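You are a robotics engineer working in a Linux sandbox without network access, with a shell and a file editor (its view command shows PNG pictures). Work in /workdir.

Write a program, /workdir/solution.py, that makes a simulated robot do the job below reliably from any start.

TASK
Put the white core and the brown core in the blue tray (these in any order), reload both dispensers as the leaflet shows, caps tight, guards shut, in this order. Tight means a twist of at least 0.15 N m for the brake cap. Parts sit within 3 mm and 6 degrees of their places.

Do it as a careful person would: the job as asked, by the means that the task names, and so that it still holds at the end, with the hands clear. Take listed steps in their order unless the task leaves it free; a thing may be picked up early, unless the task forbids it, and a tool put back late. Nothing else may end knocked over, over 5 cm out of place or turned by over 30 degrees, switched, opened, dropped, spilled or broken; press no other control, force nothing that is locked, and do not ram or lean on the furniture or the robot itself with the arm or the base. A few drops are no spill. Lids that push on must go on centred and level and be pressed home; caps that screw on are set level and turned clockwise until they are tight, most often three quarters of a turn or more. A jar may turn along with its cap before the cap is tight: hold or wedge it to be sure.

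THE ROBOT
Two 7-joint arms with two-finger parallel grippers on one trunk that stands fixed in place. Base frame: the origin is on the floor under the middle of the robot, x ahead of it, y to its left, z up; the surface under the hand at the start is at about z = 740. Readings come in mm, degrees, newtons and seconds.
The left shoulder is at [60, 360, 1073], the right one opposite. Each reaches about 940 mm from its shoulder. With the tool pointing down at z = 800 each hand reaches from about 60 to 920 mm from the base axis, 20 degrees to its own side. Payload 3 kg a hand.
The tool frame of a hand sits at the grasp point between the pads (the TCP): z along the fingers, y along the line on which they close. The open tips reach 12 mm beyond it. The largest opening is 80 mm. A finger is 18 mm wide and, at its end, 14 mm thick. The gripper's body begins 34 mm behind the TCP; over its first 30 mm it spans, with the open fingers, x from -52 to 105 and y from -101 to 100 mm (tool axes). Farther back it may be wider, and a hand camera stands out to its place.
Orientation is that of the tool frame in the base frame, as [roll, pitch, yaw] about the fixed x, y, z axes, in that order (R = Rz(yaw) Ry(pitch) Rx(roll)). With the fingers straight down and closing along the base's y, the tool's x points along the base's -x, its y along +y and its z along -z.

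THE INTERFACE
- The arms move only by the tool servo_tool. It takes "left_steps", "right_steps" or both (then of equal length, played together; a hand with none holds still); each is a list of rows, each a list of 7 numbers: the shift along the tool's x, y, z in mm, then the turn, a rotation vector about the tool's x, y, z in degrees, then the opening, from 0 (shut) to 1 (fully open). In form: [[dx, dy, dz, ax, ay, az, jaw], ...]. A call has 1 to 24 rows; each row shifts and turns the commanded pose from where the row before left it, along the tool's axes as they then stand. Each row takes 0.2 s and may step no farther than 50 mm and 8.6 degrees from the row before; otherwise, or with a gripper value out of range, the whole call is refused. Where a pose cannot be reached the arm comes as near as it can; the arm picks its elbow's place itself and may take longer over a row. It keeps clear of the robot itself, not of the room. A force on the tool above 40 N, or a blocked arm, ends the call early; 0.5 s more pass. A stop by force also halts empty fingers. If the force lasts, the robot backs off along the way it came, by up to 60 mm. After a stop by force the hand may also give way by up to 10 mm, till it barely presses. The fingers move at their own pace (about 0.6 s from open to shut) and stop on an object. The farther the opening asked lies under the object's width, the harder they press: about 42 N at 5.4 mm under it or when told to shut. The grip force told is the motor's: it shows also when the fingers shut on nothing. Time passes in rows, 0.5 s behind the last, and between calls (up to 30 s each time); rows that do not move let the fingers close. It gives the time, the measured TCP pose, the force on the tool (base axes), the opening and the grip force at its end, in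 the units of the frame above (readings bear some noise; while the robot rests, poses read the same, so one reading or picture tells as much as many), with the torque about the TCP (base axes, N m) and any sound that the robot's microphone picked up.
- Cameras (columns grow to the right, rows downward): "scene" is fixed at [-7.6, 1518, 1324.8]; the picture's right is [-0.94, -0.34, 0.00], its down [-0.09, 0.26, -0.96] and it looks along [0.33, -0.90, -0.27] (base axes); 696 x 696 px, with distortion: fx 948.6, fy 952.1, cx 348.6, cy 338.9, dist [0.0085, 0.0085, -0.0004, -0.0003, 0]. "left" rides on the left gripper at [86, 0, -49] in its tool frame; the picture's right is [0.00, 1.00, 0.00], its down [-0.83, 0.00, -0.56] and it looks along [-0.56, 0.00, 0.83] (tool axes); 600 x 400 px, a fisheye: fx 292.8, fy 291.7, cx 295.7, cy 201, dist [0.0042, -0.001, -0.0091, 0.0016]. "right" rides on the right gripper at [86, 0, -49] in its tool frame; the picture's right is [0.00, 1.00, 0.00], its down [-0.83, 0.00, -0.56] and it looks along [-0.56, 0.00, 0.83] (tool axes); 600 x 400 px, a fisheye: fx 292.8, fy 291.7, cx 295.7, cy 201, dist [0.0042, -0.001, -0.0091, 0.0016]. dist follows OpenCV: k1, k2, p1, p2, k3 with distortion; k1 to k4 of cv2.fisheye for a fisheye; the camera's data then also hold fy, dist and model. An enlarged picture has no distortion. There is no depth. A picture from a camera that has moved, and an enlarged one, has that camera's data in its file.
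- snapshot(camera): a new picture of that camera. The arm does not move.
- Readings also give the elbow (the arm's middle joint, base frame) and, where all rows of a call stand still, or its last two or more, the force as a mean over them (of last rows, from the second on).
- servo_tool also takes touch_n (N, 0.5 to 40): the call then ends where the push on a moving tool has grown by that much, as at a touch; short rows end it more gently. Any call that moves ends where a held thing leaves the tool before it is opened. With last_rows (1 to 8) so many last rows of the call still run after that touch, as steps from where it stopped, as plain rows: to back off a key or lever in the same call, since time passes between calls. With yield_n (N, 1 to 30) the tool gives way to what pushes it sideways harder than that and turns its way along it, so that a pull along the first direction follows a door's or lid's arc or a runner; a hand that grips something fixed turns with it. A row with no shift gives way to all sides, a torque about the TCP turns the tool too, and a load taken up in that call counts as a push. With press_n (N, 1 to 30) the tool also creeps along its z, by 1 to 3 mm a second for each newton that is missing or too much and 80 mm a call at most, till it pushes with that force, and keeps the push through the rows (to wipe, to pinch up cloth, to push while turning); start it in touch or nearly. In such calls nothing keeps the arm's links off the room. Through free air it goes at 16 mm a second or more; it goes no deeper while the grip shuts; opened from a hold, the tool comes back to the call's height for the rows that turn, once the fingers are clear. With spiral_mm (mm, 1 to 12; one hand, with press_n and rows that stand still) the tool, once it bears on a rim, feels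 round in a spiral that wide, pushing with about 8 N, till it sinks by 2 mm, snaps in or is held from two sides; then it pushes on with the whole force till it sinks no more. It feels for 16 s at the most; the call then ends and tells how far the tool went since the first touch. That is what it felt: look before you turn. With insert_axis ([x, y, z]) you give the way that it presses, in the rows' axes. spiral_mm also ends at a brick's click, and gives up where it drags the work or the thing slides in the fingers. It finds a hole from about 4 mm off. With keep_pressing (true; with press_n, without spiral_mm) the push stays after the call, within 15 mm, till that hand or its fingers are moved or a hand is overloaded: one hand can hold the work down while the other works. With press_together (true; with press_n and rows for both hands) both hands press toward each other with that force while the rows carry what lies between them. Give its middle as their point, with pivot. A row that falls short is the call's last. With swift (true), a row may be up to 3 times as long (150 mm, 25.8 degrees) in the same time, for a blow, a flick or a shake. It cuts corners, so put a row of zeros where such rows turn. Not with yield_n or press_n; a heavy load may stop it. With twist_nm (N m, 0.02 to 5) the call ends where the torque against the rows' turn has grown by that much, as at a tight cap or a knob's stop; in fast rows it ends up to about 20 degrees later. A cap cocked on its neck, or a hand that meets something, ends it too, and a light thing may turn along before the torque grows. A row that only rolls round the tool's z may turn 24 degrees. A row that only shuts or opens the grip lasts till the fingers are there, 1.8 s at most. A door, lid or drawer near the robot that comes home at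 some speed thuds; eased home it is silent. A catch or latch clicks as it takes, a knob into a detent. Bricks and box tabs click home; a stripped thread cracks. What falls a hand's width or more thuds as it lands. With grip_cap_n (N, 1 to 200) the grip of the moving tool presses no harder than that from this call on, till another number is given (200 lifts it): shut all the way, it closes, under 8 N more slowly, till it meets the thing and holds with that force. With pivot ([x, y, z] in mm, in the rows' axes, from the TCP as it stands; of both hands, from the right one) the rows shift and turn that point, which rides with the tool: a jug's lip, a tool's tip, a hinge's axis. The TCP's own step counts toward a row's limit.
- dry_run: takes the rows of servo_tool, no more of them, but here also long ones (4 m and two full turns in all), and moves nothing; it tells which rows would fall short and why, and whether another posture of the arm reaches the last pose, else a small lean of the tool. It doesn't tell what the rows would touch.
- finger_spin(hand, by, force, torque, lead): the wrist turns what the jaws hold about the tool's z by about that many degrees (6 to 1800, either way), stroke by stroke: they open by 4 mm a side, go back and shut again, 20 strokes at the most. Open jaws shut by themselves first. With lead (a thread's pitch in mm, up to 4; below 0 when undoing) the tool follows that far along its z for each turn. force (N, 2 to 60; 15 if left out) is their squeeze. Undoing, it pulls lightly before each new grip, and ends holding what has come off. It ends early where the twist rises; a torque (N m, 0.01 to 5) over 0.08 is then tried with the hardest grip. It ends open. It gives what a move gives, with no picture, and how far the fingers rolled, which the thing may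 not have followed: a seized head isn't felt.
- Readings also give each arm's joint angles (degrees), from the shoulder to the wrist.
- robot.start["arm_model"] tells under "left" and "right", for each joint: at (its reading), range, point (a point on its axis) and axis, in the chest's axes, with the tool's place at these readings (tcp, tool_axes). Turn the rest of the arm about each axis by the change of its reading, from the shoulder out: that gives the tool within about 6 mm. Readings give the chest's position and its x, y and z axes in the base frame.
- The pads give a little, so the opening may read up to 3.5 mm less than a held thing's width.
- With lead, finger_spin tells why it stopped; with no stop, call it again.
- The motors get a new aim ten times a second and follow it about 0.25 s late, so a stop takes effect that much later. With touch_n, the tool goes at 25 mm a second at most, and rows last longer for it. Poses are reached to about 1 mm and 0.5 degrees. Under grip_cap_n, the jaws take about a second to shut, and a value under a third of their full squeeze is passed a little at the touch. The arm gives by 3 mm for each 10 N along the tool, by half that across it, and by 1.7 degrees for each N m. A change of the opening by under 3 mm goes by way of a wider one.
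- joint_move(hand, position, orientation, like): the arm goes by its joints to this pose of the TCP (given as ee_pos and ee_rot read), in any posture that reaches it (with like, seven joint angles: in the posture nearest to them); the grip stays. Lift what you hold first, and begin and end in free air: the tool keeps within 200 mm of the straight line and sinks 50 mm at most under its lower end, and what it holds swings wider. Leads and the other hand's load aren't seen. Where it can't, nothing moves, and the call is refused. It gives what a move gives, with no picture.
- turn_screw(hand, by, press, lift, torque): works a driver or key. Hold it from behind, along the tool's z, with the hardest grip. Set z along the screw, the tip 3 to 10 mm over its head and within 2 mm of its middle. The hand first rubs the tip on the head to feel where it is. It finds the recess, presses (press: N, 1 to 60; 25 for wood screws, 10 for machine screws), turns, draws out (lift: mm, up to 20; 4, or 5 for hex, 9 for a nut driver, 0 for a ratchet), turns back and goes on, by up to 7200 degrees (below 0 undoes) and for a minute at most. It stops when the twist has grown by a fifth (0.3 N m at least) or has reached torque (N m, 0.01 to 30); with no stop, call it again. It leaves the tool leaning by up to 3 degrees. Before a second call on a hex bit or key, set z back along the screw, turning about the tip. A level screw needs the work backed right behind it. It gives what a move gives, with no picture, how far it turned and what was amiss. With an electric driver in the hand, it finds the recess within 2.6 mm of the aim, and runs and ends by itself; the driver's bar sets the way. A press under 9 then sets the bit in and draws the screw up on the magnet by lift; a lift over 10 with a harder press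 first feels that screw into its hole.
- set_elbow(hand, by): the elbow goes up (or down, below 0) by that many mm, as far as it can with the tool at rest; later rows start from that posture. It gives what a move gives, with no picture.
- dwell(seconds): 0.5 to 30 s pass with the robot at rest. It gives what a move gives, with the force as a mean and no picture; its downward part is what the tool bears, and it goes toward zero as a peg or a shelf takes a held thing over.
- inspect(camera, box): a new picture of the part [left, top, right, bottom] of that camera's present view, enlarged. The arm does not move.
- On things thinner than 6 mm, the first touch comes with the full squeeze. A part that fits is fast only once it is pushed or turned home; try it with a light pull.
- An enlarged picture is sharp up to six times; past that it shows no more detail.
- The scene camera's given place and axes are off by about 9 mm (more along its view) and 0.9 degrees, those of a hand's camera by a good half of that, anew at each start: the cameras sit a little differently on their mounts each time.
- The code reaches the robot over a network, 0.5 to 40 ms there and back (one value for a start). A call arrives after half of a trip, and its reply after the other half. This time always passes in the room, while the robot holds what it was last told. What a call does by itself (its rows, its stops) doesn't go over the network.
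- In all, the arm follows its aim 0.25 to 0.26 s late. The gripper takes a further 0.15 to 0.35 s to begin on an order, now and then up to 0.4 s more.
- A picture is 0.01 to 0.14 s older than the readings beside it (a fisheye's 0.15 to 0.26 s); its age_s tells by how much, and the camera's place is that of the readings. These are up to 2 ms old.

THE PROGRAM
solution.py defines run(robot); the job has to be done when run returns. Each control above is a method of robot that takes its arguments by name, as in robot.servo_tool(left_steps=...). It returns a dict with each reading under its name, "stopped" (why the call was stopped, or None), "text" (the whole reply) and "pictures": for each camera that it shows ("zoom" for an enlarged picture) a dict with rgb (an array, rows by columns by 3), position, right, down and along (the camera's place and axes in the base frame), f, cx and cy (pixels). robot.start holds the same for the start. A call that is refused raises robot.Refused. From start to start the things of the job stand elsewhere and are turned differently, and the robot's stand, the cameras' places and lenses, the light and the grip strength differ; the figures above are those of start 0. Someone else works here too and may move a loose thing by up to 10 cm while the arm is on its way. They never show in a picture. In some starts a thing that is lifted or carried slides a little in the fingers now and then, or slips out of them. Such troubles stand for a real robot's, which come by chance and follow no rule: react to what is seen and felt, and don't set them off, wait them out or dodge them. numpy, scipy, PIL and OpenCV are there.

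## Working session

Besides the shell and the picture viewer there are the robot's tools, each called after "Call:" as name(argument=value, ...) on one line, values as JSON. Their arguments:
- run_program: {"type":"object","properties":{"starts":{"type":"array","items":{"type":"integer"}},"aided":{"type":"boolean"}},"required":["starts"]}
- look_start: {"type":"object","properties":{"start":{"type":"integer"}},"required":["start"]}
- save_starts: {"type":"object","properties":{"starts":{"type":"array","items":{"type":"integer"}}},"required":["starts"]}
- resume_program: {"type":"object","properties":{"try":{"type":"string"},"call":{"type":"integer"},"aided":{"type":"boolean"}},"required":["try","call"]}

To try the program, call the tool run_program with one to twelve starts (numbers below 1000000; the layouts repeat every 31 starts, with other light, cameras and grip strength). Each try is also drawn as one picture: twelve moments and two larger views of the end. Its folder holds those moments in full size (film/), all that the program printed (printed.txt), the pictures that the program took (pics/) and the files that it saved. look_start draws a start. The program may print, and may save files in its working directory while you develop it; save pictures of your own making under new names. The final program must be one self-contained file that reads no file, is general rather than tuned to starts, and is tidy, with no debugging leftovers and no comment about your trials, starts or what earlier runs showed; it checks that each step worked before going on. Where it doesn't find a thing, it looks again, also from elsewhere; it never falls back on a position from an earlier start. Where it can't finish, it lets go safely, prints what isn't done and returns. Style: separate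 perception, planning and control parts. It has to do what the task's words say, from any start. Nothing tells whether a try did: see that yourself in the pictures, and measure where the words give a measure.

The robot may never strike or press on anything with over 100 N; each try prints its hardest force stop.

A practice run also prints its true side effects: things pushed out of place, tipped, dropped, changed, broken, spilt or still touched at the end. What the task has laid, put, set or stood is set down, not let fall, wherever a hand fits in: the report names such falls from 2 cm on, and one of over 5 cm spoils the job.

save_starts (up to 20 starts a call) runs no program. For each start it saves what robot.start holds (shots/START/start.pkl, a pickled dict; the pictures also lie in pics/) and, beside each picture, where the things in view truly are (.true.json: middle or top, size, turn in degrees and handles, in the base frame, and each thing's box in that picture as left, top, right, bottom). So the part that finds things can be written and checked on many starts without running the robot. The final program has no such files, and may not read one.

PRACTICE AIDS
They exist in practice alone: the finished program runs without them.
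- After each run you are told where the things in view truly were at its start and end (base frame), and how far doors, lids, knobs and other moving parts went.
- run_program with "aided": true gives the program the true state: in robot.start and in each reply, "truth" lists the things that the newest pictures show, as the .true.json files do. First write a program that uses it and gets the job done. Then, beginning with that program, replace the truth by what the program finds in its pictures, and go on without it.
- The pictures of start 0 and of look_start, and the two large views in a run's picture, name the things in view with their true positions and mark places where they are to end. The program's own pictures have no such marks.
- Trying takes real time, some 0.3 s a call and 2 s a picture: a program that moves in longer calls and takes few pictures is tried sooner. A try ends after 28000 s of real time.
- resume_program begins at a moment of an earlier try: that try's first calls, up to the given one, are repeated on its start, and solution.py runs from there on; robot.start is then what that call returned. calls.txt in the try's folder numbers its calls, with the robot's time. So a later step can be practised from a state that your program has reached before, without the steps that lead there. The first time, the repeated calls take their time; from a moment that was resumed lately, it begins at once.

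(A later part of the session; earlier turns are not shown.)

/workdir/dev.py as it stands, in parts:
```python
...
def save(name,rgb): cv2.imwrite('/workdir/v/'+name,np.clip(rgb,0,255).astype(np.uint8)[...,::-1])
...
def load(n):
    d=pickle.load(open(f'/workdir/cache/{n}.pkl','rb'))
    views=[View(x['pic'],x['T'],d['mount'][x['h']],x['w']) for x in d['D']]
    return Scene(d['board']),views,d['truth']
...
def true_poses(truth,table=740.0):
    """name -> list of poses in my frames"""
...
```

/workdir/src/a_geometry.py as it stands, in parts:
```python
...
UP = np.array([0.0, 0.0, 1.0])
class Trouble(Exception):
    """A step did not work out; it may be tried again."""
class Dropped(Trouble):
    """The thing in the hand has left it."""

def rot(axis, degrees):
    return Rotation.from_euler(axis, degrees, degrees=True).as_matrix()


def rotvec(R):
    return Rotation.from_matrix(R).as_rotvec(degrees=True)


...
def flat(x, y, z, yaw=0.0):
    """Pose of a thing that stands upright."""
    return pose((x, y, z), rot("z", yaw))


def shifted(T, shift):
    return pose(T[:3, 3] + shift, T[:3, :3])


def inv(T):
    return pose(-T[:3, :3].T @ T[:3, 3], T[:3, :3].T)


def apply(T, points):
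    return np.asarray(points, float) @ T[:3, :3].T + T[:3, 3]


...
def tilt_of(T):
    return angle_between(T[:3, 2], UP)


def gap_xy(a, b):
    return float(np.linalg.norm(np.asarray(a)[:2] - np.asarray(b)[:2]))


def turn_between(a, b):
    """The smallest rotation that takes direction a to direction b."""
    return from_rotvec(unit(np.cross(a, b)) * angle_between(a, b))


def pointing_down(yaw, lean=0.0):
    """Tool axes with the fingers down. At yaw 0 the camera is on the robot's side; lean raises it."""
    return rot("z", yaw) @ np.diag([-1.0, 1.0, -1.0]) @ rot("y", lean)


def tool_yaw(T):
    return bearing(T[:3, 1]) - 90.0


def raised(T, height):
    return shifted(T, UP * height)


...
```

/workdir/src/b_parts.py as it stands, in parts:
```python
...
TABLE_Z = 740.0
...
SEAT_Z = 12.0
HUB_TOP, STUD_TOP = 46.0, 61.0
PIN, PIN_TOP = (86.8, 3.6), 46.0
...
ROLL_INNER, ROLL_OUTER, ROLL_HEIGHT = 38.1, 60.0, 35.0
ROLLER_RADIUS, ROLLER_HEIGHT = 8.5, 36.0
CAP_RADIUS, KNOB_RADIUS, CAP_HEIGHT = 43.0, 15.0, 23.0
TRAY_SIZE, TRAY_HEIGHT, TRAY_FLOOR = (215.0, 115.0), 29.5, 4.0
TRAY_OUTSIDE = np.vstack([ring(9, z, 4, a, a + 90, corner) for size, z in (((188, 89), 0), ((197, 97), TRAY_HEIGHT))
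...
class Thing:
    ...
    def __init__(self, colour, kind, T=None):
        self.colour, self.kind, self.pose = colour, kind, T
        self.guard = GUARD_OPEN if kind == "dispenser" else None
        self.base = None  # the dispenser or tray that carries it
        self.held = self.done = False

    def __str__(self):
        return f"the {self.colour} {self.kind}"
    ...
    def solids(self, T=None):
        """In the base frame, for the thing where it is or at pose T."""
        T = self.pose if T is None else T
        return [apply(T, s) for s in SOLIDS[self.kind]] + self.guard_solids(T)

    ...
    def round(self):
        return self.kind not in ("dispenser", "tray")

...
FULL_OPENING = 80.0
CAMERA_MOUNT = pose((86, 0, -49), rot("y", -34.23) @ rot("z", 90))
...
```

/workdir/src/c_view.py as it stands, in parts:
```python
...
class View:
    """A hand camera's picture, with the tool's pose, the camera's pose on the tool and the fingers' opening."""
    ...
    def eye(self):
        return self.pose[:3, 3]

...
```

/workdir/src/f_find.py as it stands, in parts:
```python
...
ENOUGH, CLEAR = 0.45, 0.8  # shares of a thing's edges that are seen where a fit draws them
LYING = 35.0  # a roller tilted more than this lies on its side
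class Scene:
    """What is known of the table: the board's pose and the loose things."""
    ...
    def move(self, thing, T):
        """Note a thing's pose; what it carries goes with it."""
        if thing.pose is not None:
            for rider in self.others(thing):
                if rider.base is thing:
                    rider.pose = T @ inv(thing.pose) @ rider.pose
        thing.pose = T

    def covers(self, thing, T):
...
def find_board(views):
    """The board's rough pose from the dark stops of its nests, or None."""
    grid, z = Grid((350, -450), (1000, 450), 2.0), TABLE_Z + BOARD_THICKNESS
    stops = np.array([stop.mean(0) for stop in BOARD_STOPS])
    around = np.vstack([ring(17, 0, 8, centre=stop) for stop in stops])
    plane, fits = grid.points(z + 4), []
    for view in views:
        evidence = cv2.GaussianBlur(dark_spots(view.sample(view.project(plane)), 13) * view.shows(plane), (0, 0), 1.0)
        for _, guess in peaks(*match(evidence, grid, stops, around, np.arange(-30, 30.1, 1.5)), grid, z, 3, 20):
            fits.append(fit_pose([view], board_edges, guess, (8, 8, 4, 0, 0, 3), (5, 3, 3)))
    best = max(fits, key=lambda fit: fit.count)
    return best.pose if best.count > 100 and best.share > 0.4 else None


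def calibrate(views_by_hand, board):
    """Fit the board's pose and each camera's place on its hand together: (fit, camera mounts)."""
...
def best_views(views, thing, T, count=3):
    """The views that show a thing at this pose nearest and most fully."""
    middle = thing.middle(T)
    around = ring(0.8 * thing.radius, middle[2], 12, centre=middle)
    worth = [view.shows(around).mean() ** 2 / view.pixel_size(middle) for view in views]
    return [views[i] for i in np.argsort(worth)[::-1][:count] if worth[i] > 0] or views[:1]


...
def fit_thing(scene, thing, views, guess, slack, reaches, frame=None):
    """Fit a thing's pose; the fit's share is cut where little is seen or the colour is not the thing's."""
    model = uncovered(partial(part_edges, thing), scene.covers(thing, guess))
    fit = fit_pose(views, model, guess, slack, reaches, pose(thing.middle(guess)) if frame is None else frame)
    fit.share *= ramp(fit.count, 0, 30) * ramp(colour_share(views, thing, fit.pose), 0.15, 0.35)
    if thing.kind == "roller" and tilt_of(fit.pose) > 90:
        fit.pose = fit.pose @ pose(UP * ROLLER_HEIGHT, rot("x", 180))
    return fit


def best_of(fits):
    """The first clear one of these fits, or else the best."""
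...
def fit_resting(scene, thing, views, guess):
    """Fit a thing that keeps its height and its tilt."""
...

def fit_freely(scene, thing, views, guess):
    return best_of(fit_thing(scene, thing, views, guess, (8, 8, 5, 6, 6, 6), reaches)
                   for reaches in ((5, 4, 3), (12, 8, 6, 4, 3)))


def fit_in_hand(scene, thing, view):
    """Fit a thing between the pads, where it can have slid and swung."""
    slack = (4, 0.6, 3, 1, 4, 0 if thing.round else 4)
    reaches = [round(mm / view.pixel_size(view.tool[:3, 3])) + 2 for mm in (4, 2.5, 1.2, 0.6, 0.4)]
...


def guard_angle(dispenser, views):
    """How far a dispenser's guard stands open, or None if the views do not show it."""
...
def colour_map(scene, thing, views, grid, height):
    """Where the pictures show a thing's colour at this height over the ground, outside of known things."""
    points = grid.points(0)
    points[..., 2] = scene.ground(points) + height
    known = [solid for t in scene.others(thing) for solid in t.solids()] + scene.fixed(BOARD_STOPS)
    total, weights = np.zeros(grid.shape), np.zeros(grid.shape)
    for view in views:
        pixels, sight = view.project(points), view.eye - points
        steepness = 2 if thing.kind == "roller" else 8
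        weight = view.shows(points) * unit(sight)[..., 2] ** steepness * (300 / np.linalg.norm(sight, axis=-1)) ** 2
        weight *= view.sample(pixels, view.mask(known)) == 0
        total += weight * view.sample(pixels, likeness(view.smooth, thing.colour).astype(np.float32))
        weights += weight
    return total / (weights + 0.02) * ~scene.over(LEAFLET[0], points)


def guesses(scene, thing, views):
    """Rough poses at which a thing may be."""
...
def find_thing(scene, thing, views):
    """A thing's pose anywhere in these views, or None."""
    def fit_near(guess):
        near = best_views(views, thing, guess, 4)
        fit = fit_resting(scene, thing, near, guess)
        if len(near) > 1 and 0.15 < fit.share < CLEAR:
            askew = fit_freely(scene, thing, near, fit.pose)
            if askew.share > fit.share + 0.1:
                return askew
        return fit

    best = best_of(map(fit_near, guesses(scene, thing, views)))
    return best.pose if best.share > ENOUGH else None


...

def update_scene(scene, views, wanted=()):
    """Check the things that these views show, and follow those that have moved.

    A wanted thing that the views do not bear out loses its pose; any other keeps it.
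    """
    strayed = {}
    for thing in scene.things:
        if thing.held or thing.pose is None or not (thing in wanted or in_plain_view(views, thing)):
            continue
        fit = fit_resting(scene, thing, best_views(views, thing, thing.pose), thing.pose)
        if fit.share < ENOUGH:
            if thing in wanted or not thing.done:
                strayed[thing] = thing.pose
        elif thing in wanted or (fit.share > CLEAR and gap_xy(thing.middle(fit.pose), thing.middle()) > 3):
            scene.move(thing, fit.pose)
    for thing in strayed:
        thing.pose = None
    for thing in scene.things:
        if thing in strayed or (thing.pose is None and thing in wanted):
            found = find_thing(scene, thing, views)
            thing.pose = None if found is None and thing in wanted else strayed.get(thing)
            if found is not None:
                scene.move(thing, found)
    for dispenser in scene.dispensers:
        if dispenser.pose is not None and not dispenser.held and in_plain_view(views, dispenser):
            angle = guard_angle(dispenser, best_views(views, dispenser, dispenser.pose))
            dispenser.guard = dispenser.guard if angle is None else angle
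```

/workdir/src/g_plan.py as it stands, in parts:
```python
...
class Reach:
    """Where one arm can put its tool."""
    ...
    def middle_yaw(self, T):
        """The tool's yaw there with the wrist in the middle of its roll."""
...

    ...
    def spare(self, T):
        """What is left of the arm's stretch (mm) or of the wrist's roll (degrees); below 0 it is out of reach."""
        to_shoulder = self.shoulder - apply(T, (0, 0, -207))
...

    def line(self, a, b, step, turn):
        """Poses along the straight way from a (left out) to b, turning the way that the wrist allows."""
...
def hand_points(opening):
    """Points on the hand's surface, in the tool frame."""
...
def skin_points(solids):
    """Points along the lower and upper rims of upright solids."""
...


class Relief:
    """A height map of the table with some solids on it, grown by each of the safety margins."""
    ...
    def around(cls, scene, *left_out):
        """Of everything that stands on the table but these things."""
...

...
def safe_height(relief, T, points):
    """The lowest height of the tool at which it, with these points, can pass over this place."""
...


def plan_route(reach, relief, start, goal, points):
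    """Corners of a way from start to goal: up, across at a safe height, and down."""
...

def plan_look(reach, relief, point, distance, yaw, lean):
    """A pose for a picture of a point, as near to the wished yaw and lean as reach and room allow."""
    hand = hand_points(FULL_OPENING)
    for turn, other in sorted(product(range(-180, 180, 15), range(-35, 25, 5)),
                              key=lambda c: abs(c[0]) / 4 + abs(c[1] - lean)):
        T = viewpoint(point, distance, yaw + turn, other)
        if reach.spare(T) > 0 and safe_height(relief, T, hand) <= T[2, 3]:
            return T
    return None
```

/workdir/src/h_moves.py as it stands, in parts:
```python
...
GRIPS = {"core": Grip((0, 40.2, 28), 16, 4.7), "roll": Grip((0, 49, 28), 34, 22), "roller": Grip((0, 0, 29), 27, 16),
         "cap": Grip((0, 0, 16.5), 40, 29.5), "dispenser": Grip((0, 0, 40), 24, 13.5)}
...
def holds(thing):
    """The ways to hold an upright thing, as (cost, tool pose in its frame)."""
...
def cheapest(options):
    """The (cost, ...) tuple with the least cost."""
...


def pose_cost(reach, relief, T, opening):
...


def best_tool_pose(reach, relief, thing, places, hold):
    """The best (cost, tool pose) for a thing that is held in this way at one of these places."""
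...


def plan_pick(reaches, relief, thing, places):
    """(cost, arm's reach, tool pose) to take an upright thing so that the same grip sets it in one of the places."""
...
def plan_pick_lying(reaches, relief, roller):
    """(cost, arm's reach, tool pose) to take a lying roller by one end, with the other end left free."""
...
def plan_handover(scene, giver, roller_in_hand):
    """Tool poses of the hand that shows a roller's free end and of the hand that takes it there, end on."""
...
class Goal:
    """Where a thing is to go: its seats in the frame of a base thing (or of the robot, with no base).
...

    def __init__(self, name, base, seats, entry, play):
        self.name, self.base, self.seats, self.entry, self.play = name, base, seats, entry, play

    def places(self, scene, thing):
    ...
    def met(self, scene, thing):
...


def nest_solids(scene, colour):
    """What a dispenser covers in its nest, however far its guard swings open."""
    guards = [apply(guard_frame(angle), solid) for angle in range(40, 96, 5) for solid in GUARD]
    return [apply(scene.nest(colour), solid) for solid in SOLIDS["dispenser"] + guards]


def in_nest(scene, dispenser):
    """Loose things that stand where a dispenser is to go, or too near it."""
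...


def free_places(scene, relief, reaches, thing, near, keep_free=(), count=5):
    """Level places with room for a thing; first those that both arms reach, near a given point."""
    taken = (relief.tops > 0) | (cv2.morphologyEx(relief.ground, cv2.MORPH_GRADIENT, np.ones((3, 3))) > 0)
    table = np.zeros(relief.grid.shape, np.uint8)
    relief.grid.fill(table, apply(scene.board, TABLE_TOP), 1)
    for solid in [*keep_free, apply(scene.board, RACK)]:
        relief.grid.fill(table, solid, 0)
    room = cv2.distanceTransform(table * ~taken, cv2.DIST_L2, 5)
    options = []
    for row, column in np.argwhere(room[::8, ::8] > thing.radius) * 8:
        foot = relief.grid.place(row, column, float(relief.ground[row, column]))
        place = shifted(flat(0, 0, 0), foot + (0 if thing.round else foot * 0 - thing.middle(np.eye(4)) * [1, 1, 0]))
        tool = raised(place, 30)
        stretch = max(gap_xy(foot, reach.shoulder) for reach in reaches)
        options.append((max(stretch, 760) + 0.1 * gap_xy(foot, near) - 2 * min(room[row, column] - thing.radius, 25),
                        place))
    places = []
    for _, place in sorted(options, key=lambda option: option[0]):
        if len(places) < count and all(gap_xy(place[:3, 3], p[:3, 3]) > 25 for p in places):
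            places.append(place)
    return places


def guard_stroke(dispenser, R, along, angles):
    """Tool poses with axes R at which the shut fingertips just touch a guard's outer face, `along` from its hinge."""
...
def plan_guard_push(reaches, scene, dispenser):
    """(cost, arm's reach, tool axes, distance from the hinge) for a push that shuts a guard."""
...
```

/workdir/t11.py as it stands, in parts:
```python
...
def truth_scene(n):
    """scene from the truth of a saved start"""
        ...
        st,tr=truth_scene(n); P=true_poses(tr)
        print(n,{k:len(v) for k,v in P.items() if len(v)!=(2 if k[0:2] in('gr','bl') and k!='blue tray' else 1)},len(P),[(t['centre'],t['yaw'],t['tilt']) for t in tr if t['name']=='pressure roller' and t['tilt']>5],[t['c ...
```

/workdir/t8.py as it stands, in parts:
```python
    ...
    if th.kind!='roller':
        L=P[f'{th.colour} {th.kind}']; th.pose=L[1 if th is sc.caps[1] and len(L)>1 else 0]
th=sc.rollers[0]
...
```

```bash
cd /workdir; cat > src/i_control.py <<'E'


# ======================================================================== control

ROWS_PER_CALL = 24
ROW_TURN = 8.3


class Rig:
    """The robot with its latest readings."""

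    def __init__(self, robot):
        self.robot, self.reading = robot, robot.start
        self.arms = (Arm(self, "left"), Arm(self, "right"))

    def other(self, arm):
        return self.arms[1 - self.arms.index(arm)]

    def arm_of(self, reach):
        return next(arm for arm in self.arms if arm.reach is reach)

    def call(self, control, **arguments):
        """Use one of the robot's controls; returns why it stopped early, if it did."""
        try:
            self.reading = getattr(self.robot, control)(**arguments)
        except self.robot.Refused as refusal:
            raise Trouble(f"the robot refused ({refusal})") from None
        stopped = self.reading["stopped"]
        if stopped and "left the tool" in stopped:
            raise Dropped("it slipped out of the fingers")
        return stopped


class Arm:
    """One arm with its gripper and camera, and the thing that it holds."""

    def __init__(self, rig, side):
        self.rig, self.side, self.mount = rig, side, CAMERA_MOUNT
        start = rig.reading
        chest = pose(start["chest position"], np.array(start["chest axes"]).T)
        self.reach = Reach(apply(chest, start["arm_model"][side]["point"][0]))
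        self.opening = FULL_OPENING
        self.load = self.in_hand = None

    def read(self, name):
        return np.asarray(self.rig.reading[f"{self.side}_{name}"], float)

    @property
    def pose(self):
        return pose(self.read("ee_pos"), rot("xyz", self.read("ee_rot")))

    @property
    def width(self):
        return float(self.read("width"))

    def row(self, shift=(0, 0, 0), turn=(0, 0, 0)):
        return [float(v) for v in (*shift, *turn, self.opening / FULL_OPENING)]

    def rows(self, corners, step, rests=True):
        """Rows from where the tool is through these poses."""
        rows, here = [], self.pose
        for corner in corners:
            if rows and np.allclose(corner, here, atol=0.01):
                continue
            for T in self.reach.line(here, corner, step, ROW_TURN):
                change, here = inv(here) @ T, T
                rows.append(self.row(change[:3, 3], rotvec(change[:3, :3])))
            rows += [self.row()] * rests
        return rows

    def play(self, rows, **options):
        """True if a touch that was asked for ended these rows."""
        for first in range(0, len(rows), ROWS_PER_CALL):
            stopped = self.rig.call("servo_tool", **{f"{self.side}_steps": rows[first:first + ROWS_PER_CALL]}, **options)
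            if stopped and not options:
                raise Trouble(f"the {self.side} arm was stopped ({stopped})")
            if stopped:
                return True
        return False

    def move(self, *corners, step=45.0):
        """Through free air."""
        for _ in range(3):
            self.play(self.rows(corners, step))
            corners = corners[-1:]
            if np.linalg.norm(self.pose[:3, 3] - corners[0][:3, 3]) < 6:
                return
        raise Trouble(f"the {self.side} arm fell short")

    def settle(self, T, within=0.4):
        """Come exactly over a place."""
        for _ in range(5):
            self.move(T, step=10.0)
            if gap_xy(self.pose[:3, 3], T[:3, 3]) < within:
                return

    def feel(self, *corners, force=4.0, rests=True):
        """Slowly, up to a touch; True if there was one."""
        return self.play(self.rows(corners, 5.0, rests), touch_n=force)

    def feel_round(self):
        """Press down and search in a spiral for the way in."""
        down = [float(v) for v in -UP @ self.pose[:3, :3]]
        self.play([self.row()] * 5, press_n=9.0, spiral_mm=4.0, insert_axis=down)

    def fingers(self, opening):
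        self.opening = opening
        self.play([self.row()] * 2)

    def spin(self, degrees, torque, pitch):
        """Screw on what stands between the fingers; True once it resists with this torque."""
        stopped = self.rig.call("finger_spin", hand=self.side, by=degrees, force=20.0, torque=torque, lead=pitch)
        self.opening = min(self.width, FULL_OPENING)
        return "torque asked for" in (stopped or "")

    def snapshot(self):
        picture = self.rig.robot.snapshot(camera=self.side)["pictures"][self.side]
        if self.load is not None:
            self.load.pose = self.pose @ self.in_hand
        return View(picture, self.pose, self.mount, self.width)

    def points(self):
        """Points on the hand and its load, in the tool frame."""
        if self.load is None:
            return hand_points(5 * round(max(self.opening, self.width) / 5))
        return np.vstack([hand_points(5 * round(self.width / 5)), skin_points(self.load.solids(self.in_hand))])

    def take(self, thing, planned):
        """Shut the fingers on a thing, for which this tool pose was planned."""
        self.fingers(0.0)
        if abs(self.width - GRIPS[thing.kind].width) > 3.5:
            self.fingers(GRIPS[thing.kind].opening)
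            raise Trouble("the fingers did not shut on it")
        self.load, self.in_hand = thing, inv(self.pose) @ thing.pose
        self.in_hand[1] = (inv(planned) @ thing.pose)[1]  # the pads draw it to their middle
        self.in_hand[:3, :3] = Rotation.from_matrix(self.in_hand[:3, :3]).as_matrix()
        thing.held, thing.base, thing.done = True, None, False

    def release(self):
        thing, self.load = self.load, None
        thing.held, thing.pose = False, self.pose @ self.in_hand
        thing.last_seen = thing.middle()
        self.fingers(GRIPS[thing.kind].opening)
E
cat > src/j_work.py <<'E'


# ======================================================================== skills

ROUNDS = 8  # of picking and placing, for one thing
CAP_TORQUE, CAP_PITCH = 0.3, 1.0
GUARD_PUSHED, GUARD_SHUT = 4.0, 10.0


class Worker:
    """Looks, picks, places, screws and pushes with the rig, and keeps the scene up to date."""

    def __init__(self, rig):
        self.rig, self.scene = rig, None
        self.reaches = [arm.reach for arm in rig.arms]

    # ---- getting about

    def go(self, arm, T):
        arm.move(*plan_route(arm.reach, Relief.around(self.scene), arm.pose, T, arm.points()))

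    def park(self, arm):
        aside = pose((380, 480 * arm.reach.side, self.scene.table_z + 290), pointing_down(0))
        if np.linalg.norm(arm.pose[:3, 3] - aside[:3, 3]) > 20:
            self.go(arm, aside)

    def travel(self, arm, T):
        self.park(self.rig.other(arm))
        self.go(arm, T)

    def hover(self, arm, T):
        """Go to a safe height straight over a tool pose."""
        height = safe_height(Relief.around(self.scene), T, arm.points())
        self.travel(arm, raised(T, max(height - T[2, 3], 30)))

    # ---- looking

    def look(self, arm, point, distance, yaw, lean=10):
        """A list with a view of this point, or an empty one if the arm cannot get one."""
        T = plan_look(arm.reach, Relief.around(self.scene), point, distance, yaw, lean, arm.points())
        if T is None:
            return []
        self.travel(arm, T)
        return [arm.snapshot()]

    def overview(self, arm, spots):
        """Views from high over the arm's side of the table; spots are (x, y, yaw, lean) in the board's frame."""
        views = []
        for x, y, yaw, lean in spots:
            R = pointing_down(yaw, lean)
            T = pose(apply(self.scene.board, (x, y, 320)) - R @ CAMERA_MOUNT[:3, 3], R)
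            if arm.reach.spare(T) > 0:
                self.travel(arm, T)
                views.append(arm.snapshot())
        return views

    def get_bearings(self):
        """Find the board, fit the cameras' mounts on it, and find the loose things."""
        for x, y in ((520, 190), (620, 170), (420, 260)):
            first = []
            for arm in self.rig.arms:
                arm.move(pose((x, y * arm.reach.side, TABLE_Z + 280), pointing_down(0)))
                first.append([arm.snapshot()])
            board = find_board(sum(first, []))
            if board is not None:
                break
        else:
            raise Trouble("the board with the nests is not to be seen")
        self.scene, wide = Scene(board), []
        for arm, views in zip(self.rig.arms, first):
            side = arm.reach.side
            for yaw, lean in ((-80, 0), (-165, -5), (-45, -20), (0, 20), (60, -5)):
                views += self.look(arm, apply(board, (30, 95 + 25 * side, 0)), 270, yaw * side, lean)
            wide.append(self.overview(arm, OVERVIEWS[0][arm.side]))
        fit, mounts = calibrate(first, board)
        if fit.share < ENOUGH:
            raise Trouble("the cameras do not agree on the board")
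        self.scene.board = fit.pose
        for arm, mount, views in zip(self.rig.arms, mounts, wide):
            arm.mount = mount
            for view in views:
                view.pose = view.tool @ mount
        update_scene(self.scene, sum(first + wide, []), self.scene.things)

    def nearer_arm(self, point):
        holding = [arm for arm in self.rig.arms if arm.load is not None]
        return min(holding or self.rig.arms, key=lambda arm: gap_xy(arm.reach.shoulder, point))

    def search(self, thing):
        """Find a thing that is not known: about where it was last, then all over the table."""
        if thing.pose is None and thing.last_seen is not None:
            point = np.array([*thing.last_seen[:2], self.scene.table_z + 20])
            arm = self.nearer_arm(point)
            if arm.load is None:
                arm.opening = FULL_OPENING
            middle = arm.reach.middle_yaw(pose(point, pointing_down(0)))
            views = sum((self.look(arm, point, 290, middle + turn) for turn in (-100, 0, 100)), [])
            if views:
                update_scene(self.scene, views, [thing])
        for spots in OVERVIEWS:
            if thing.pose is None:
                update_scene(self.scene, sum((self.overview(a, spots[a.side]) for a in self.rig.arms), []), [thing])
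        if thing.pose is None:
            raise Lost(f"{thing} is nowhere to be seen")

    def check(self, arm, thing):
        """Look at a thing that has just been handled, and at what carries it."""
        point = thing.middle() if thing.base is None else (thing.middle() + thing.base.middle()) / 2
        views = self.look(arm, point, 210, tool_yaw(arm.pose)) or [arm.snapshot()]
        update_scene(self.scene, views, [thing], settling=True)
        return views

    # ---- picking

    def reach_for(self, arm, thing, T):
        """Bring the open fingers round a thing, after a last look from above; returns the corrected tool pose."""
        hold, before = inv(thing.pose) @ T, {t: t.middle() for t in self.scene.things if t.pose is not None}
        arm.opening = GRIPS[thing.kind].opening
        self.hover(arm, T)
        update_scene(self.scene, [arm.snapshot()], [thing])
        if thing.pose is None or any(gap_xy(t.middle(), was) > 8 for t, was in before.items()):
            raise Trouble("things are not as they were")
        T = thing.pose @ hold
        arm.settle(raised(T, arm.pose[2, 3] - T[2, 3]), within=1.0)
        if arm.feel(T) and arm.pose[2, 3] > T[2, 3] + 3:
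            raise Trouble("the fingers met something on the way down")
        return T

    def pick(self, arm, thing, T):
        arm.take(thing, self.reach_for(arm, thing, T))
        arm.move(raised(arm.pose, 45), step=9.0)

    def pick_upright(self, thing, goal):
        """Take a thing with a grip that gets it to its goal, or else to a place from which another grip can."""
        relief = Relief.around(self.scene, thing)
        cost, reach, T = plan_pick(self.reaches, relief, thing, goal.places(self.scene, thing))
        if not np.isfinite(cost):
            cost, reach, T = plan_pick(self.reaches, relief, thing, self.waiting_place(thing, relief).seats)
        if not np.isfinite(cost):
            raise Trouble("no hand can get at it")
        self.pick(self.rig.arm_of(reach), thing, T)
        return self.rig.arm_of(reach)

    def pick_lying(self, roller):
        """Take a lying roller with one hand and pass it, end on, to the other."""
        cost, reach, T = plan_pick_lying(self.reaches, Relief.around(self.scene, roller), roller)
        if not np.isfinite(cost):
            raise Trouble("no hand can get at it")
        giver = self.rig.arm_of(reach)
        taker = self.rig.other(giver)
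        self.pick(giver, roller, T)
        show, take = plan_handover(self.scene, reach, giver.in_hand)
        self.travel(giver, show)
        giver.settle(show, within=1.0)
        taker.opening = GRIPS["roller"].opening + 6
        self.go(taker, take @ pose((0, 0, -110)))
        taker.move(take @ pose((0, 0, -35)), step=20.0)
        try:
            if taker.feel(take) and np.linalg.norm(taker.pose[:3, 3] - take[:3, 3]) > 4:
                raise Trouble("the hands did not meet")
            roller.pose = giver.pose @ giver.in_hand
            if roller.pose[:3, 2] @ take[:3, 2] > 0:
                roller.pose = roller.pose @ END_OVER_END
            taker.take(roller, take)
        except Trouble:
            taker.move(take @ pose((0, 0, -110)), step=20.0)
            raise
        giver.release()
        roller.held = True
        giver.move(giver.pose @ pose((0, 0, -90)), step=15.0)
        return taker

    # ---- placing

    def waiting_place(self, thing, relief, keep_free=()):
        places = free_places(self.scene, relief, self.reaches, thing, thing.last_seen, keep_free)
        return Goal("a free place", None, places, 0.0, 10.0)

    def measure_load(self, arm, goal):
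        """See how the thing sits in the fingers, and whether its goal is still there."""
        view = arm.snapshot()
        fit = fit_in_hand(self.scene, arm.load, view)
        if fit.share > ENOUGH:
            arm.load.pose, arm.in_hand = fit.pose, inv(view.tool) @ fit.pose
        update_scene(self.scene, [view], [self.scene.tray] if goal.base is self.scene.tray else [])
        if goal.base is not None:
            self.search(goal.base)

    def set_down(self, arm, goal):
        """Seat the arm's load at a goal and let go; False if the arm cannot get it there."""
        thing = arm.load
        for _ in range(4):
            relief = Relief.around(self.scene)
            cost, T = best_tool_pose(arm.reach, relief, thing, goal.places(self.scene, thing), inv(arm.in_hand))
            if not np.isfinite(cost):
                return False
            self.hover(arm, T)
            if arm.feel(raised(T, goal.entry + 10)):
                arm.move(raised(arm.pose, 15), step=10.0)
            self.measure_load(arm, goal)
            seat = nearest_seat(thing, arm.pose @ arm.in_hand, goal.places(self.scene, thing))
            aim = seat @ inv(arm.in_hand)
            if gap_xy(aim[:3, 3], arm.pose[:3, 3]) < 15 and self.lower(arm, aim, goal):
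                arm.release()
                thing.pose, thing.base = seat, goal.base
                arm.move(raised(arm.pose, 40), step=10.0)
                self.check(arm, thing)
                return True
        raise Trouble(f"it does not go into {goal.name}")

    def lower(self, arm, aim, goal):
        """Lower the load until it is borne; True if that is as deep as its seat."""
        def short():
            return arm.pose[2, 3] - aim[2, 3]

        arm.settle(raised(aim, goal.entry + 5))
        arm.feel(raised(aim, -5))
        if 2.5 < short() < goal.entry - 6:
            arm.feel(raised(arm.pose, -short() - 5), force=7.0)
        if 2.5 < short() < goal.entry + 4 and goal.snug:
            arm.feel_round()
        return short() <= 2.5

    def let_go(self, thing, dropped):
        """After trouble: set down what is still held, and look for the thing anew."""
        for arm in self.rig.arms:
            if arm.load is None:
                continue
            try:
                if not dropped and not self.set_down(arm, self.waiting_place(thing, Relief.around(self.scene))):
                    raise Trouble("there is no free place")
            except Trouble as trouble:
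                if not isinstance(trouble, Dropped):
                    self.lower_blindly(arm)
            if arm.load is not None:
                arm.release()
        thing.pose = None

    def lower_blindly(self, arm):
        try:
            arm.feel(raised(arm.pose, self.scene.table_z - arm.pose[2, 3]))
        except Dropped:
            pass

    def bring(self, thing, goal):
        """Get a thing to its goal, by way of other places if need be, and see that it is there."""
        for _ in range(ROUNDS):
            for needed in filter(None, (goal.base, thing)):
                self.search(needed)
            if goal.met(self.scene, thing):
                return
            try:
                arm = self.pick_lying(thing) if tilt_of(thing.pose) > LYING else self.pick_upright(thing, goal)
                if not self.set_down(arm, goal):
                    if not self.set_down(arm, self.waiting_place(thing, Relief.around(self.scene))):
                        raise Trouble("there is no place for it")
            except Trouble as trouble:
                print(f"{thing}: {trouble}; trying again")
                self.let_go(thing, isinstance(trouble, Dropped))
        raise Trouble(f"{thing} did not get into {goal.name}")

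    def put(self, thing, goal):
        self.bring(thing, goal)
        thing.done = True

    def clear_nests(self):
        """Stand aside whatever is in the dispensers' way."""
        waiting = [d for d in self.scene.dispensers if not d.done]
        keep_free = [solid for d in waiting for solid in nest_solids(self.scene, d.colour)]
        for dispenser in waiting:
            for thing in in_nest(self.scene, dispenser):
                self.bring(thing, self.waiting_place(thing, Relief.around(self.scene, thing), keep_free))

    # ---- caps and guards

    def tighten(self, cap):
        for _ in range(3):
            try:
                self.search(cap)
                cost, reach, T = plan_twist(self.reaches, Relief.around(self.scene, cap), cap)
                if not np.isfinite(cost):
                    raise Lost("no hand can turn it")
                arm = self.rig.arm_of(reach)
                self.reach_for(arm, cap, T)
                tight = any(arm.spin(1080.0, CAP_TORQUE, CAP_PITCH) for _ in range(4))
                arm.move(raised(arm.pose, 40), step=10.0)
                if tight:
                    return
            except Trouble as trouble:
                print(f"{cap}: {trouble}; trying again")
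        raise Trouble(f"{cap} does not get tight")

    def shut_guard(self, dispenser):
        arm = self.nearer_arm(dispenser.middle())
        for _ in range(4):
            point = apply(dispenser.pose, (65, -55, 30))
            angle = guard_angle(dispenser, self.look(arm, point, 250, tool_yaw(arm.pose)) or [arm.snapshot()])
            if angle is not None:
                dispenser.guard = angle
                if angle <= GUARD_SHUT:
                    return
            cost, reach, R, along = plan_guard_push(self.reaches, self.scene, dispenser)
            if not np.isfinite(cost):
                break
            arm = self.rig.arm_of(reach)
            angles = [*np.arange(dispenser.guard + 15, 26, -3.0), *np.arange(25, GUARD_PUSHED - 0.1, -1.0)]
            stroke = guard_stroke(dispenser, R, along, angles)
            arm.opening = 0.0
            self.hover(arm, stroke[0])
            if not arm.feel(stroke[0]):
                arm.feel(*stroke[1:], force=6.0, rests=False)
                arm.move(*guard_stroke(dispenser, R, along + 3, [GUARD_PUSHED + 10]), step=5.0)
        raise Trouble(f"the guard of {dispenser} does not shut")


# ======================================================================== the job

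ROLL_FOR = {"teal": "red", "orange": "yellow"}


def job_steps(worker):
    """The leaflet's steps in their order, as (what is to be done, how)."""
    scene = worker.scene
    in_tray = Goal("the tray", scene.tray, [flat(x, 0, TRAY_FLOOR) for x in (-48, 48)], TRAY_HEIGHT - TRAY_FLOOR, 12)

    def nest(dispenser):
        worker.clear_nests()
        worker.put(dispenser, Goal("its nest", None, [scene.nest(dispenser.colour)], 9, 3, snug=True))

    def mount(choice, dispenser, name, seat, top):
        free = [thing for thing in choice if not thing.done]
        thing = min(free, key=lambda t: np.inf if t.pose is None else gap_xy(t.middle(), dispenser.middle()))
        worker.put(thing, Goal(name, dispenser, [flat(*seat)], top - seat[2], 3, snug=True))

    def tighten(dispenser):
        worker.tighten(next(cap for cap in scene.caps if cap.base is dispenser))

    steps = [(f"{core} into the tray", partial(worker.put, core, in_tray)) for core in scene.cores]
    steps += [(f"{d} into its nest", partial(nest, d)) for d in scene.dispensers]
    steps += [(f"a roller onto {d}", partial(mount, scene.rollers, d, "its place on the pin", (*PIN, SEAT_Z), PIN_TOP))
              for d in scene.dispensers]
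    for d in scene.dispensers:
        roll = next(roll for roll in scene.rolls if roll.colour == ROLL_FOR[d.colour])
        steps.append((f"{roll} onto {d}", partial(mount, [roll], d, "its place on the hub", (0, 0, SEAT_Z), HUB_TOP)))
    for d in scene.dispensers:
        steps.append((f"a cap onto {d}", partial(mount, scene.caps, d, "its place on the stud", (0, 0, CAP_SEAT), STUD_TOP)))
        steps.append((f"the cap of {d} tight", partial(tighten, d)))
    return steps + [(f"the guard of {d} shut", partial(worker.shut_guard, d)) for d in scene.dispensers]


def run(robot):
    worker = Worker(Rig(robot))
    steps = [("the whole job", None)]
    try:
        worker.get_bearings()
        steps = job_steps(worker)
        while steps:
            steps[0][1]()
            print("Done:", steps.pop(0)[0])
    except Trouble as trouble:
        print(f"Stopped: {trouble}. Not done:", "; ".join(what for what, _ in steps))
    if worker.scene is not None:
        for arm in worker.rig.arms:
            worker.park(arm)
E
python - <<'E'
s=open('src/a_geometry.py').read()
s=s.replace('''def rot(axis''','''class Lost(Trouble):
    """There is no use in trying again."""


def rot(axis''',1)
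open('src/a_geometry.py','w').write(s)
s=open('src/b_parts.py').read()
s=s.replace("HUB_TOP, STUD_TOP = 46.0, 61.0","HUB_TOP, CAP_SEAT, STUD_TOP = 46.0, 50.3, 61.0")
s=s.replace("ROLLER_RADIUS, ROLLER_HEIGHT = 8.5, 36.0\n",'ROLLER_RADIUS, ROLLER_HEIGHT = 8.5, 36.0\nEND_OVER_END = pose(UP * ROLLER_HEIGHT, rot("x", 180))\n')
s=s.replace("        self.held = self.done = False\n","        self.held = self.done = False\n        self.last_seen = None\n")
open('src/b_parts.py','w').write(s)
s=open('src/f_find.py').read()
s=s.replace('fit.pose @ pose(UP * ROLLER_HEIGHT, rot("x", 180))','fit.pose @ END_OVER_END')
s=s.replace("        thing.pose = T\n","        thing.pose, thing.last_seen = T, thing.middle(T)\n")
s=s.replace('''def fit_freely(scene, thing, views, guess):
    return best_of(fit_thing(scene, thing, views, guess, (8, 8, 5, 6, 6, 6), reaches)
                   for reaches in ((5, 4, 3), (12, 8, 6, 4, 3)))
''','''def fit_settled(scene, thing, views, guess):
    """Fit a thing that should rest as guessed but may have come to lie askew."""
    resting = fit_resting(scene, thing, views, guess)
    if resting.share > CLEAR or resting.share < 0.1:
        return resting
    askew = best_of(fit_thing(scene, thing, views, resting.pose, (8, 8, 5, 6, 6, 6), reaches)
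                    for reaches in ((5, 4, 3), (12, 8, 6, 4, 3)))
    return askew if askew.share > resting.share + 0.12 else resting
''')
a=s.index('    def fit_near'); b=s.index('    return best.pose if best.share > ENOUGH')
s=s[:a]+'''    fit = fit_settled if len(views) > 1 else fit_resting
    best = best_of(fit(scene, thing, best_views(views, thing, guess, 4), guess)
                   for guess in guesses(scene, thing, views))
'''+s[b:]
s=s.replace("def update_scene(scene, views, wanted=()):","def update_scene(scene, views, wanted=(), settling=False):")
s=s.replace('''        fit = fit_resting(scene, thing, best_views(views, thing, thing.pose), thing.pose)
''','''        fitter = fit_settled if settling and thing in wanted else fit_resting
        fit = fitter(scene, thing, best_views(views, thing, thing.pose), thing.pose)
''')
open('src/f_find.py','w').write(s)
s=open('src/g_plan.py').read()
s=s.replace('''def plan_look(reach, relief, point, distance, yaw, lean):''','''def plan_look(reach, relief, point, distance, yaw, lean, hand):''').replace("    hand = hand_points(FULL_OPENING)\n","")
s+='''

# Camera spots (x, y, yaw, lean) in the board's frame that cover the table, and others for a second look.
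OVERVIEWS = ({"left": ((-170, 200, 0, 20), (-170, 440, 0, 20), (10, 450, 0, 5)),
              "right": ((-170, -130, 0, 20), (-170, -360, 0, 20), (10, -330, 0, 5))},
             {"left": ((-40, 130, -90, 0), (-200, 260, -90, 0), (-130, 520, -90, 10), (90, 500, -45, 0)),
              "right": ((-40, -50, 90, 0), (-200, -170, 90, 0), (-130, -420, 90, 10), (90, -400, 45, 0))})
'''
open('src/g_plan.py','w').write(s)
s=open('src/h_moves.py').read()
s=s.replace('''    def __init__(self, name, base, seats, entry, play):
        self.name, self.base, self.seats, self.entry, self.play = name, base, seats, entry, play
''','''    def __init__(self, name, base, seats, entry, play, snug=False):
        self.name, self.base, self.seats, self.entry, self.play, self.snug = name, base, seats, entry, play, snug
''')
s=s.replace('''def nest_solids''','''def nearest_seat(thing, T, places):
    """The place next to a thing at pose T; a round thing is only set upright and not turned."""
    place = min(places, key=lambda p: gap_xy(p[:3, 3], T[:3, 3]))
    return pose(place[:3, 3], turn_between(T[:3, 2], place[:3, 2]) @ T[:3, :3]) if thing.round else place


def plan_twist(reaches, relief, cap):
    """(cost, arm's reach, tool pose) to turn a cap from straight above, with the wrist in the middle of its roll."""
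    knob = pose(apply(cap.pose, GRIPS["cap"].point), pointing_down(0))
    poses = [(reach, pose(knob[:3, 3], pointing_down(reach.middle_yaw(knob)))) for reach in reaches]
    return cheapest((pose_cost(reach, relief, T, GRIPS["cap"].opening), reach, T) for reach, T in poses)


def nest_solids''')
s=s.replace('''        place = shifted(flat(0, 0, 0), foot + (0 if thing.round else foot * 0 - thing.middle(np.eye(4)) * [1, 1, 0]))
        tool = raised(place, 30)
''','''        place = pose(foot - thing.middle(np.eye(4)) * [1, 1, 0])
''')
open('src/h_moves.py','w').write(s)
E
cat > sim.py <<'E'
"""offline planning check on the true layouts: things are teleported"""
from dev import *
from t11 import truth_scene
import time,os
def board_of(n,st):
    f=f'cache/board{n}.npy'
    if not os.path.exists(f):
        vs=[View(st['pictures'][h],pose(st[h+'_ee_pos'],rot('xyz',st[h+'_ee_rot'])),CAMERA_MOUNT,80) for h in('left','right')]
        np.save(f,find_board(vs))
    b=np.load(f); return flat(43+50*round((b[0,3]-43)/50),15+50*round((b[1,3]-15)/50),752.2)
class R:
    class Refused(Exception): pass
class Dry(Worker):
    log=[]
    def say(s,*a): s.log.append(' '.join(str(x) for x in a))
    def search(s,t): assert t.pose is not None
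    def pick(s,arm,th,T):
        arm.load=th; arm.in_hand=inv(T)@th.pose; th.held=True
        c=pose_cost(arm.reach,Relief.around(s.scene),T,GRIPS[th.kind].opening)
        s.say(f'[{arm.side[0].upper()} {th.colour[0]}{th.kind[:3]} l{tilt_of(T@pose(R=rot("x",180))):.0f} c{c:.0f}')
    def pick_lying(s,th):
        cost,reach,T=plan_pick_lying(s.reaches,Relief.around(s.scene,th),th); assert np.isfinite(cost),'lying'
        g=s.rig.arm_of(reach); s.pick(g,th,T); s.say(f'lying {cost:.0f}',g.in_hand@[0,0,18,1]); t=s.rig.other(g)
        show,take=plan_handover(s.scene,reach,g.in_hand); assert reach.spare(show)>0 and t.reach.spare(take)>0
        P=show@g.in_hand
        if P[:3,2]@take[:3,2]>0: P=P@END_OVER_END
        g.load=None; t.load=th; t.in_hand=inv(take)@P; s.say(t.in_hand[:3,3]); return t
    def set_down(s,arm,goal):
        th=arm.load
        cost,T=best_tool_pose(arm.reach,Relief.around(s.scene),th,goal.places(s.scene,th),inv(arm.in_hand))
        if not np.isfinite(cost): return False
        th.held=False; th.pose=T@arm.in_hand; th.base=goal.base; arm.load=None; th.last_seen=th.middle()
        s.say(f'{"" if goal.name!="a free place" else "via "+str(apply(inv(s.scene.board),th.pose[:3,3]).round()[:2].astype(int))} c{cost:.0f}]'); return True
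    def let_go(s,*a): raise Lost('x')
    def tighten(s,cap):
        cost,reach,T=plan_twist(s.reaches,Relief.around(s.scene,cap),cap); s.say(f'tw{reach.side:+.0f} {cost:.0f} sp{reach.spare(T):.0f}')
    def shut_guard(s,d):
        cost,reach,R_,along=plan_guard_push(s.reaches,s.scene,d); s.say(f'g{reach.side:+.0f} c{cost:.0f} a{along} l{tilt_of(pose(R=R_@rot("x",180))):.0f}'); d.guard=4
for n in [int(a) for a in sys.argv[1:]]:
    t0=time.time(); st,tr=truth_scene(n); P=true_poses(tr); R.start=st; w=Dry(Rig(R)); w.log=[]; sc=w.scene=Scene(board_of(n,st)); used={}
    for th in sc.things:
        k=f'{th.colour} {th.kind}'; sc.move(th,P[k][used.get(k,0)]); used[k]=used.get(k,0)+1
    for th,t in zip(sc.rollers,[t for t in tr if t['name']=='pressure roller']):
        if t['tilt']>5: sc.move(th,pose(t['centre'],rot('z',t['yaw']+90)@rot('y',t['tilt']))@pose((0,0,-18)))
    try:
        for what,do in job_steps(w): do()
    except Trouble as e: w.say('FAIL',what,e)
    print(n,sc.board[:2,3],' '.join(w.log).replace('  ',' '),round(time.time()-t0),flush=True)
E
export OMP_NUM_THREADS=1 OPENBLAS_NUM_THREADS=1; (python sim.py 0 30 > o1 2>&1 &  python sim.py 21 3 > o2 2>&1; wait); cat o1 o2
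```

```text
0 [ 643. -135.] [R wcor l0 c4 c0] [R bcor l0 c3 c1] [R tdis l0 c0 c0] [L odis l0 c0 c0] [R brol l0 c2 lying 8 [-10.  0.  5.2  1. ] [ 0. 0. 32.] via [-109 249] c0] [R brol l0 c0 c2] [L brol l0 c0 c2] [R rrol l10 c0 c4] [L yrol l10 c0 c4] [L gcap l0 c0 c0] tw-1 0 sp142 [L gcap l10 c0 c0] tw+1 0 sp135 g-1 c0 a60 l0 g-1 c1 a80 l10 11
the grey cap: no hand can get at it; trying again
30 [643. -85.] [R wcor l30 c5 c0] [R bcor l0 c5 c1] [R tdis l0 c2 c0] [L odis l0 c0 c0] [L brol l22 c2 lying 4 [-13.82  0.   5.04  1. ] [-0. 0. 29.] c2] [R brol l0 c0 via [-189 -201] c0] [L brol l0 c0 c2] [R rrol l10 c0 c4] [L yrol l10 c0 c4] [L gcap l0 c0 c0] tw+1 0 sp60 FAIL a cap onto the orange dispenser x 8
21 [793. -85.] [R wcor l10 c4 c2] [R bcor l30 c3 c4] [L brol l10 c0 via [-99 87] c0] [R tdis l10 c0 c0] [L odis l10 c0 c0] [L brol l0 c0 via [-99 87] c0] [L brol l0 c0 via [-99 87] c0] [L brol l0 c0 via [-99 87] c0] [L brol l0 c0 via [-99 87] c0] [L brol l0 c0 via [-99 87] c0] [L brol l0 c0 via [-99 87] c0] [L brol l0 c0 via [-99 87] c0] [L brol l0 c0 via [-99 87] c0] FAIL a roller onto the teal dispenser the black roller did not get into its place on the pin 16
3 [743. -85.] [R wcor l30 c5 c0] [R bcor l10 c4 c1] [R brol l0 c0 via [-105 -49] c0] [R tdis l0 c0 c0] [L odis l0 c1 c0] [R brol l0 c0 via [-105 -49] c0] [R brol l0 c0 via [-105 -49] c0] [R brol l0 c0 via [-105 -49] c0] [R brol l0 c0 via [-105 -49] c0] [R brol l0 c0 via [-105 -49] c0] [R brol l0 c0 via [-105 -49] c0] [R brol l0 c0 via [-105 -49] c0] [R brol l0 c0 via [-105 -49] c0] FAIL a roller onto the teal dispenser the black roller did not get into its place on the pin 14
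```

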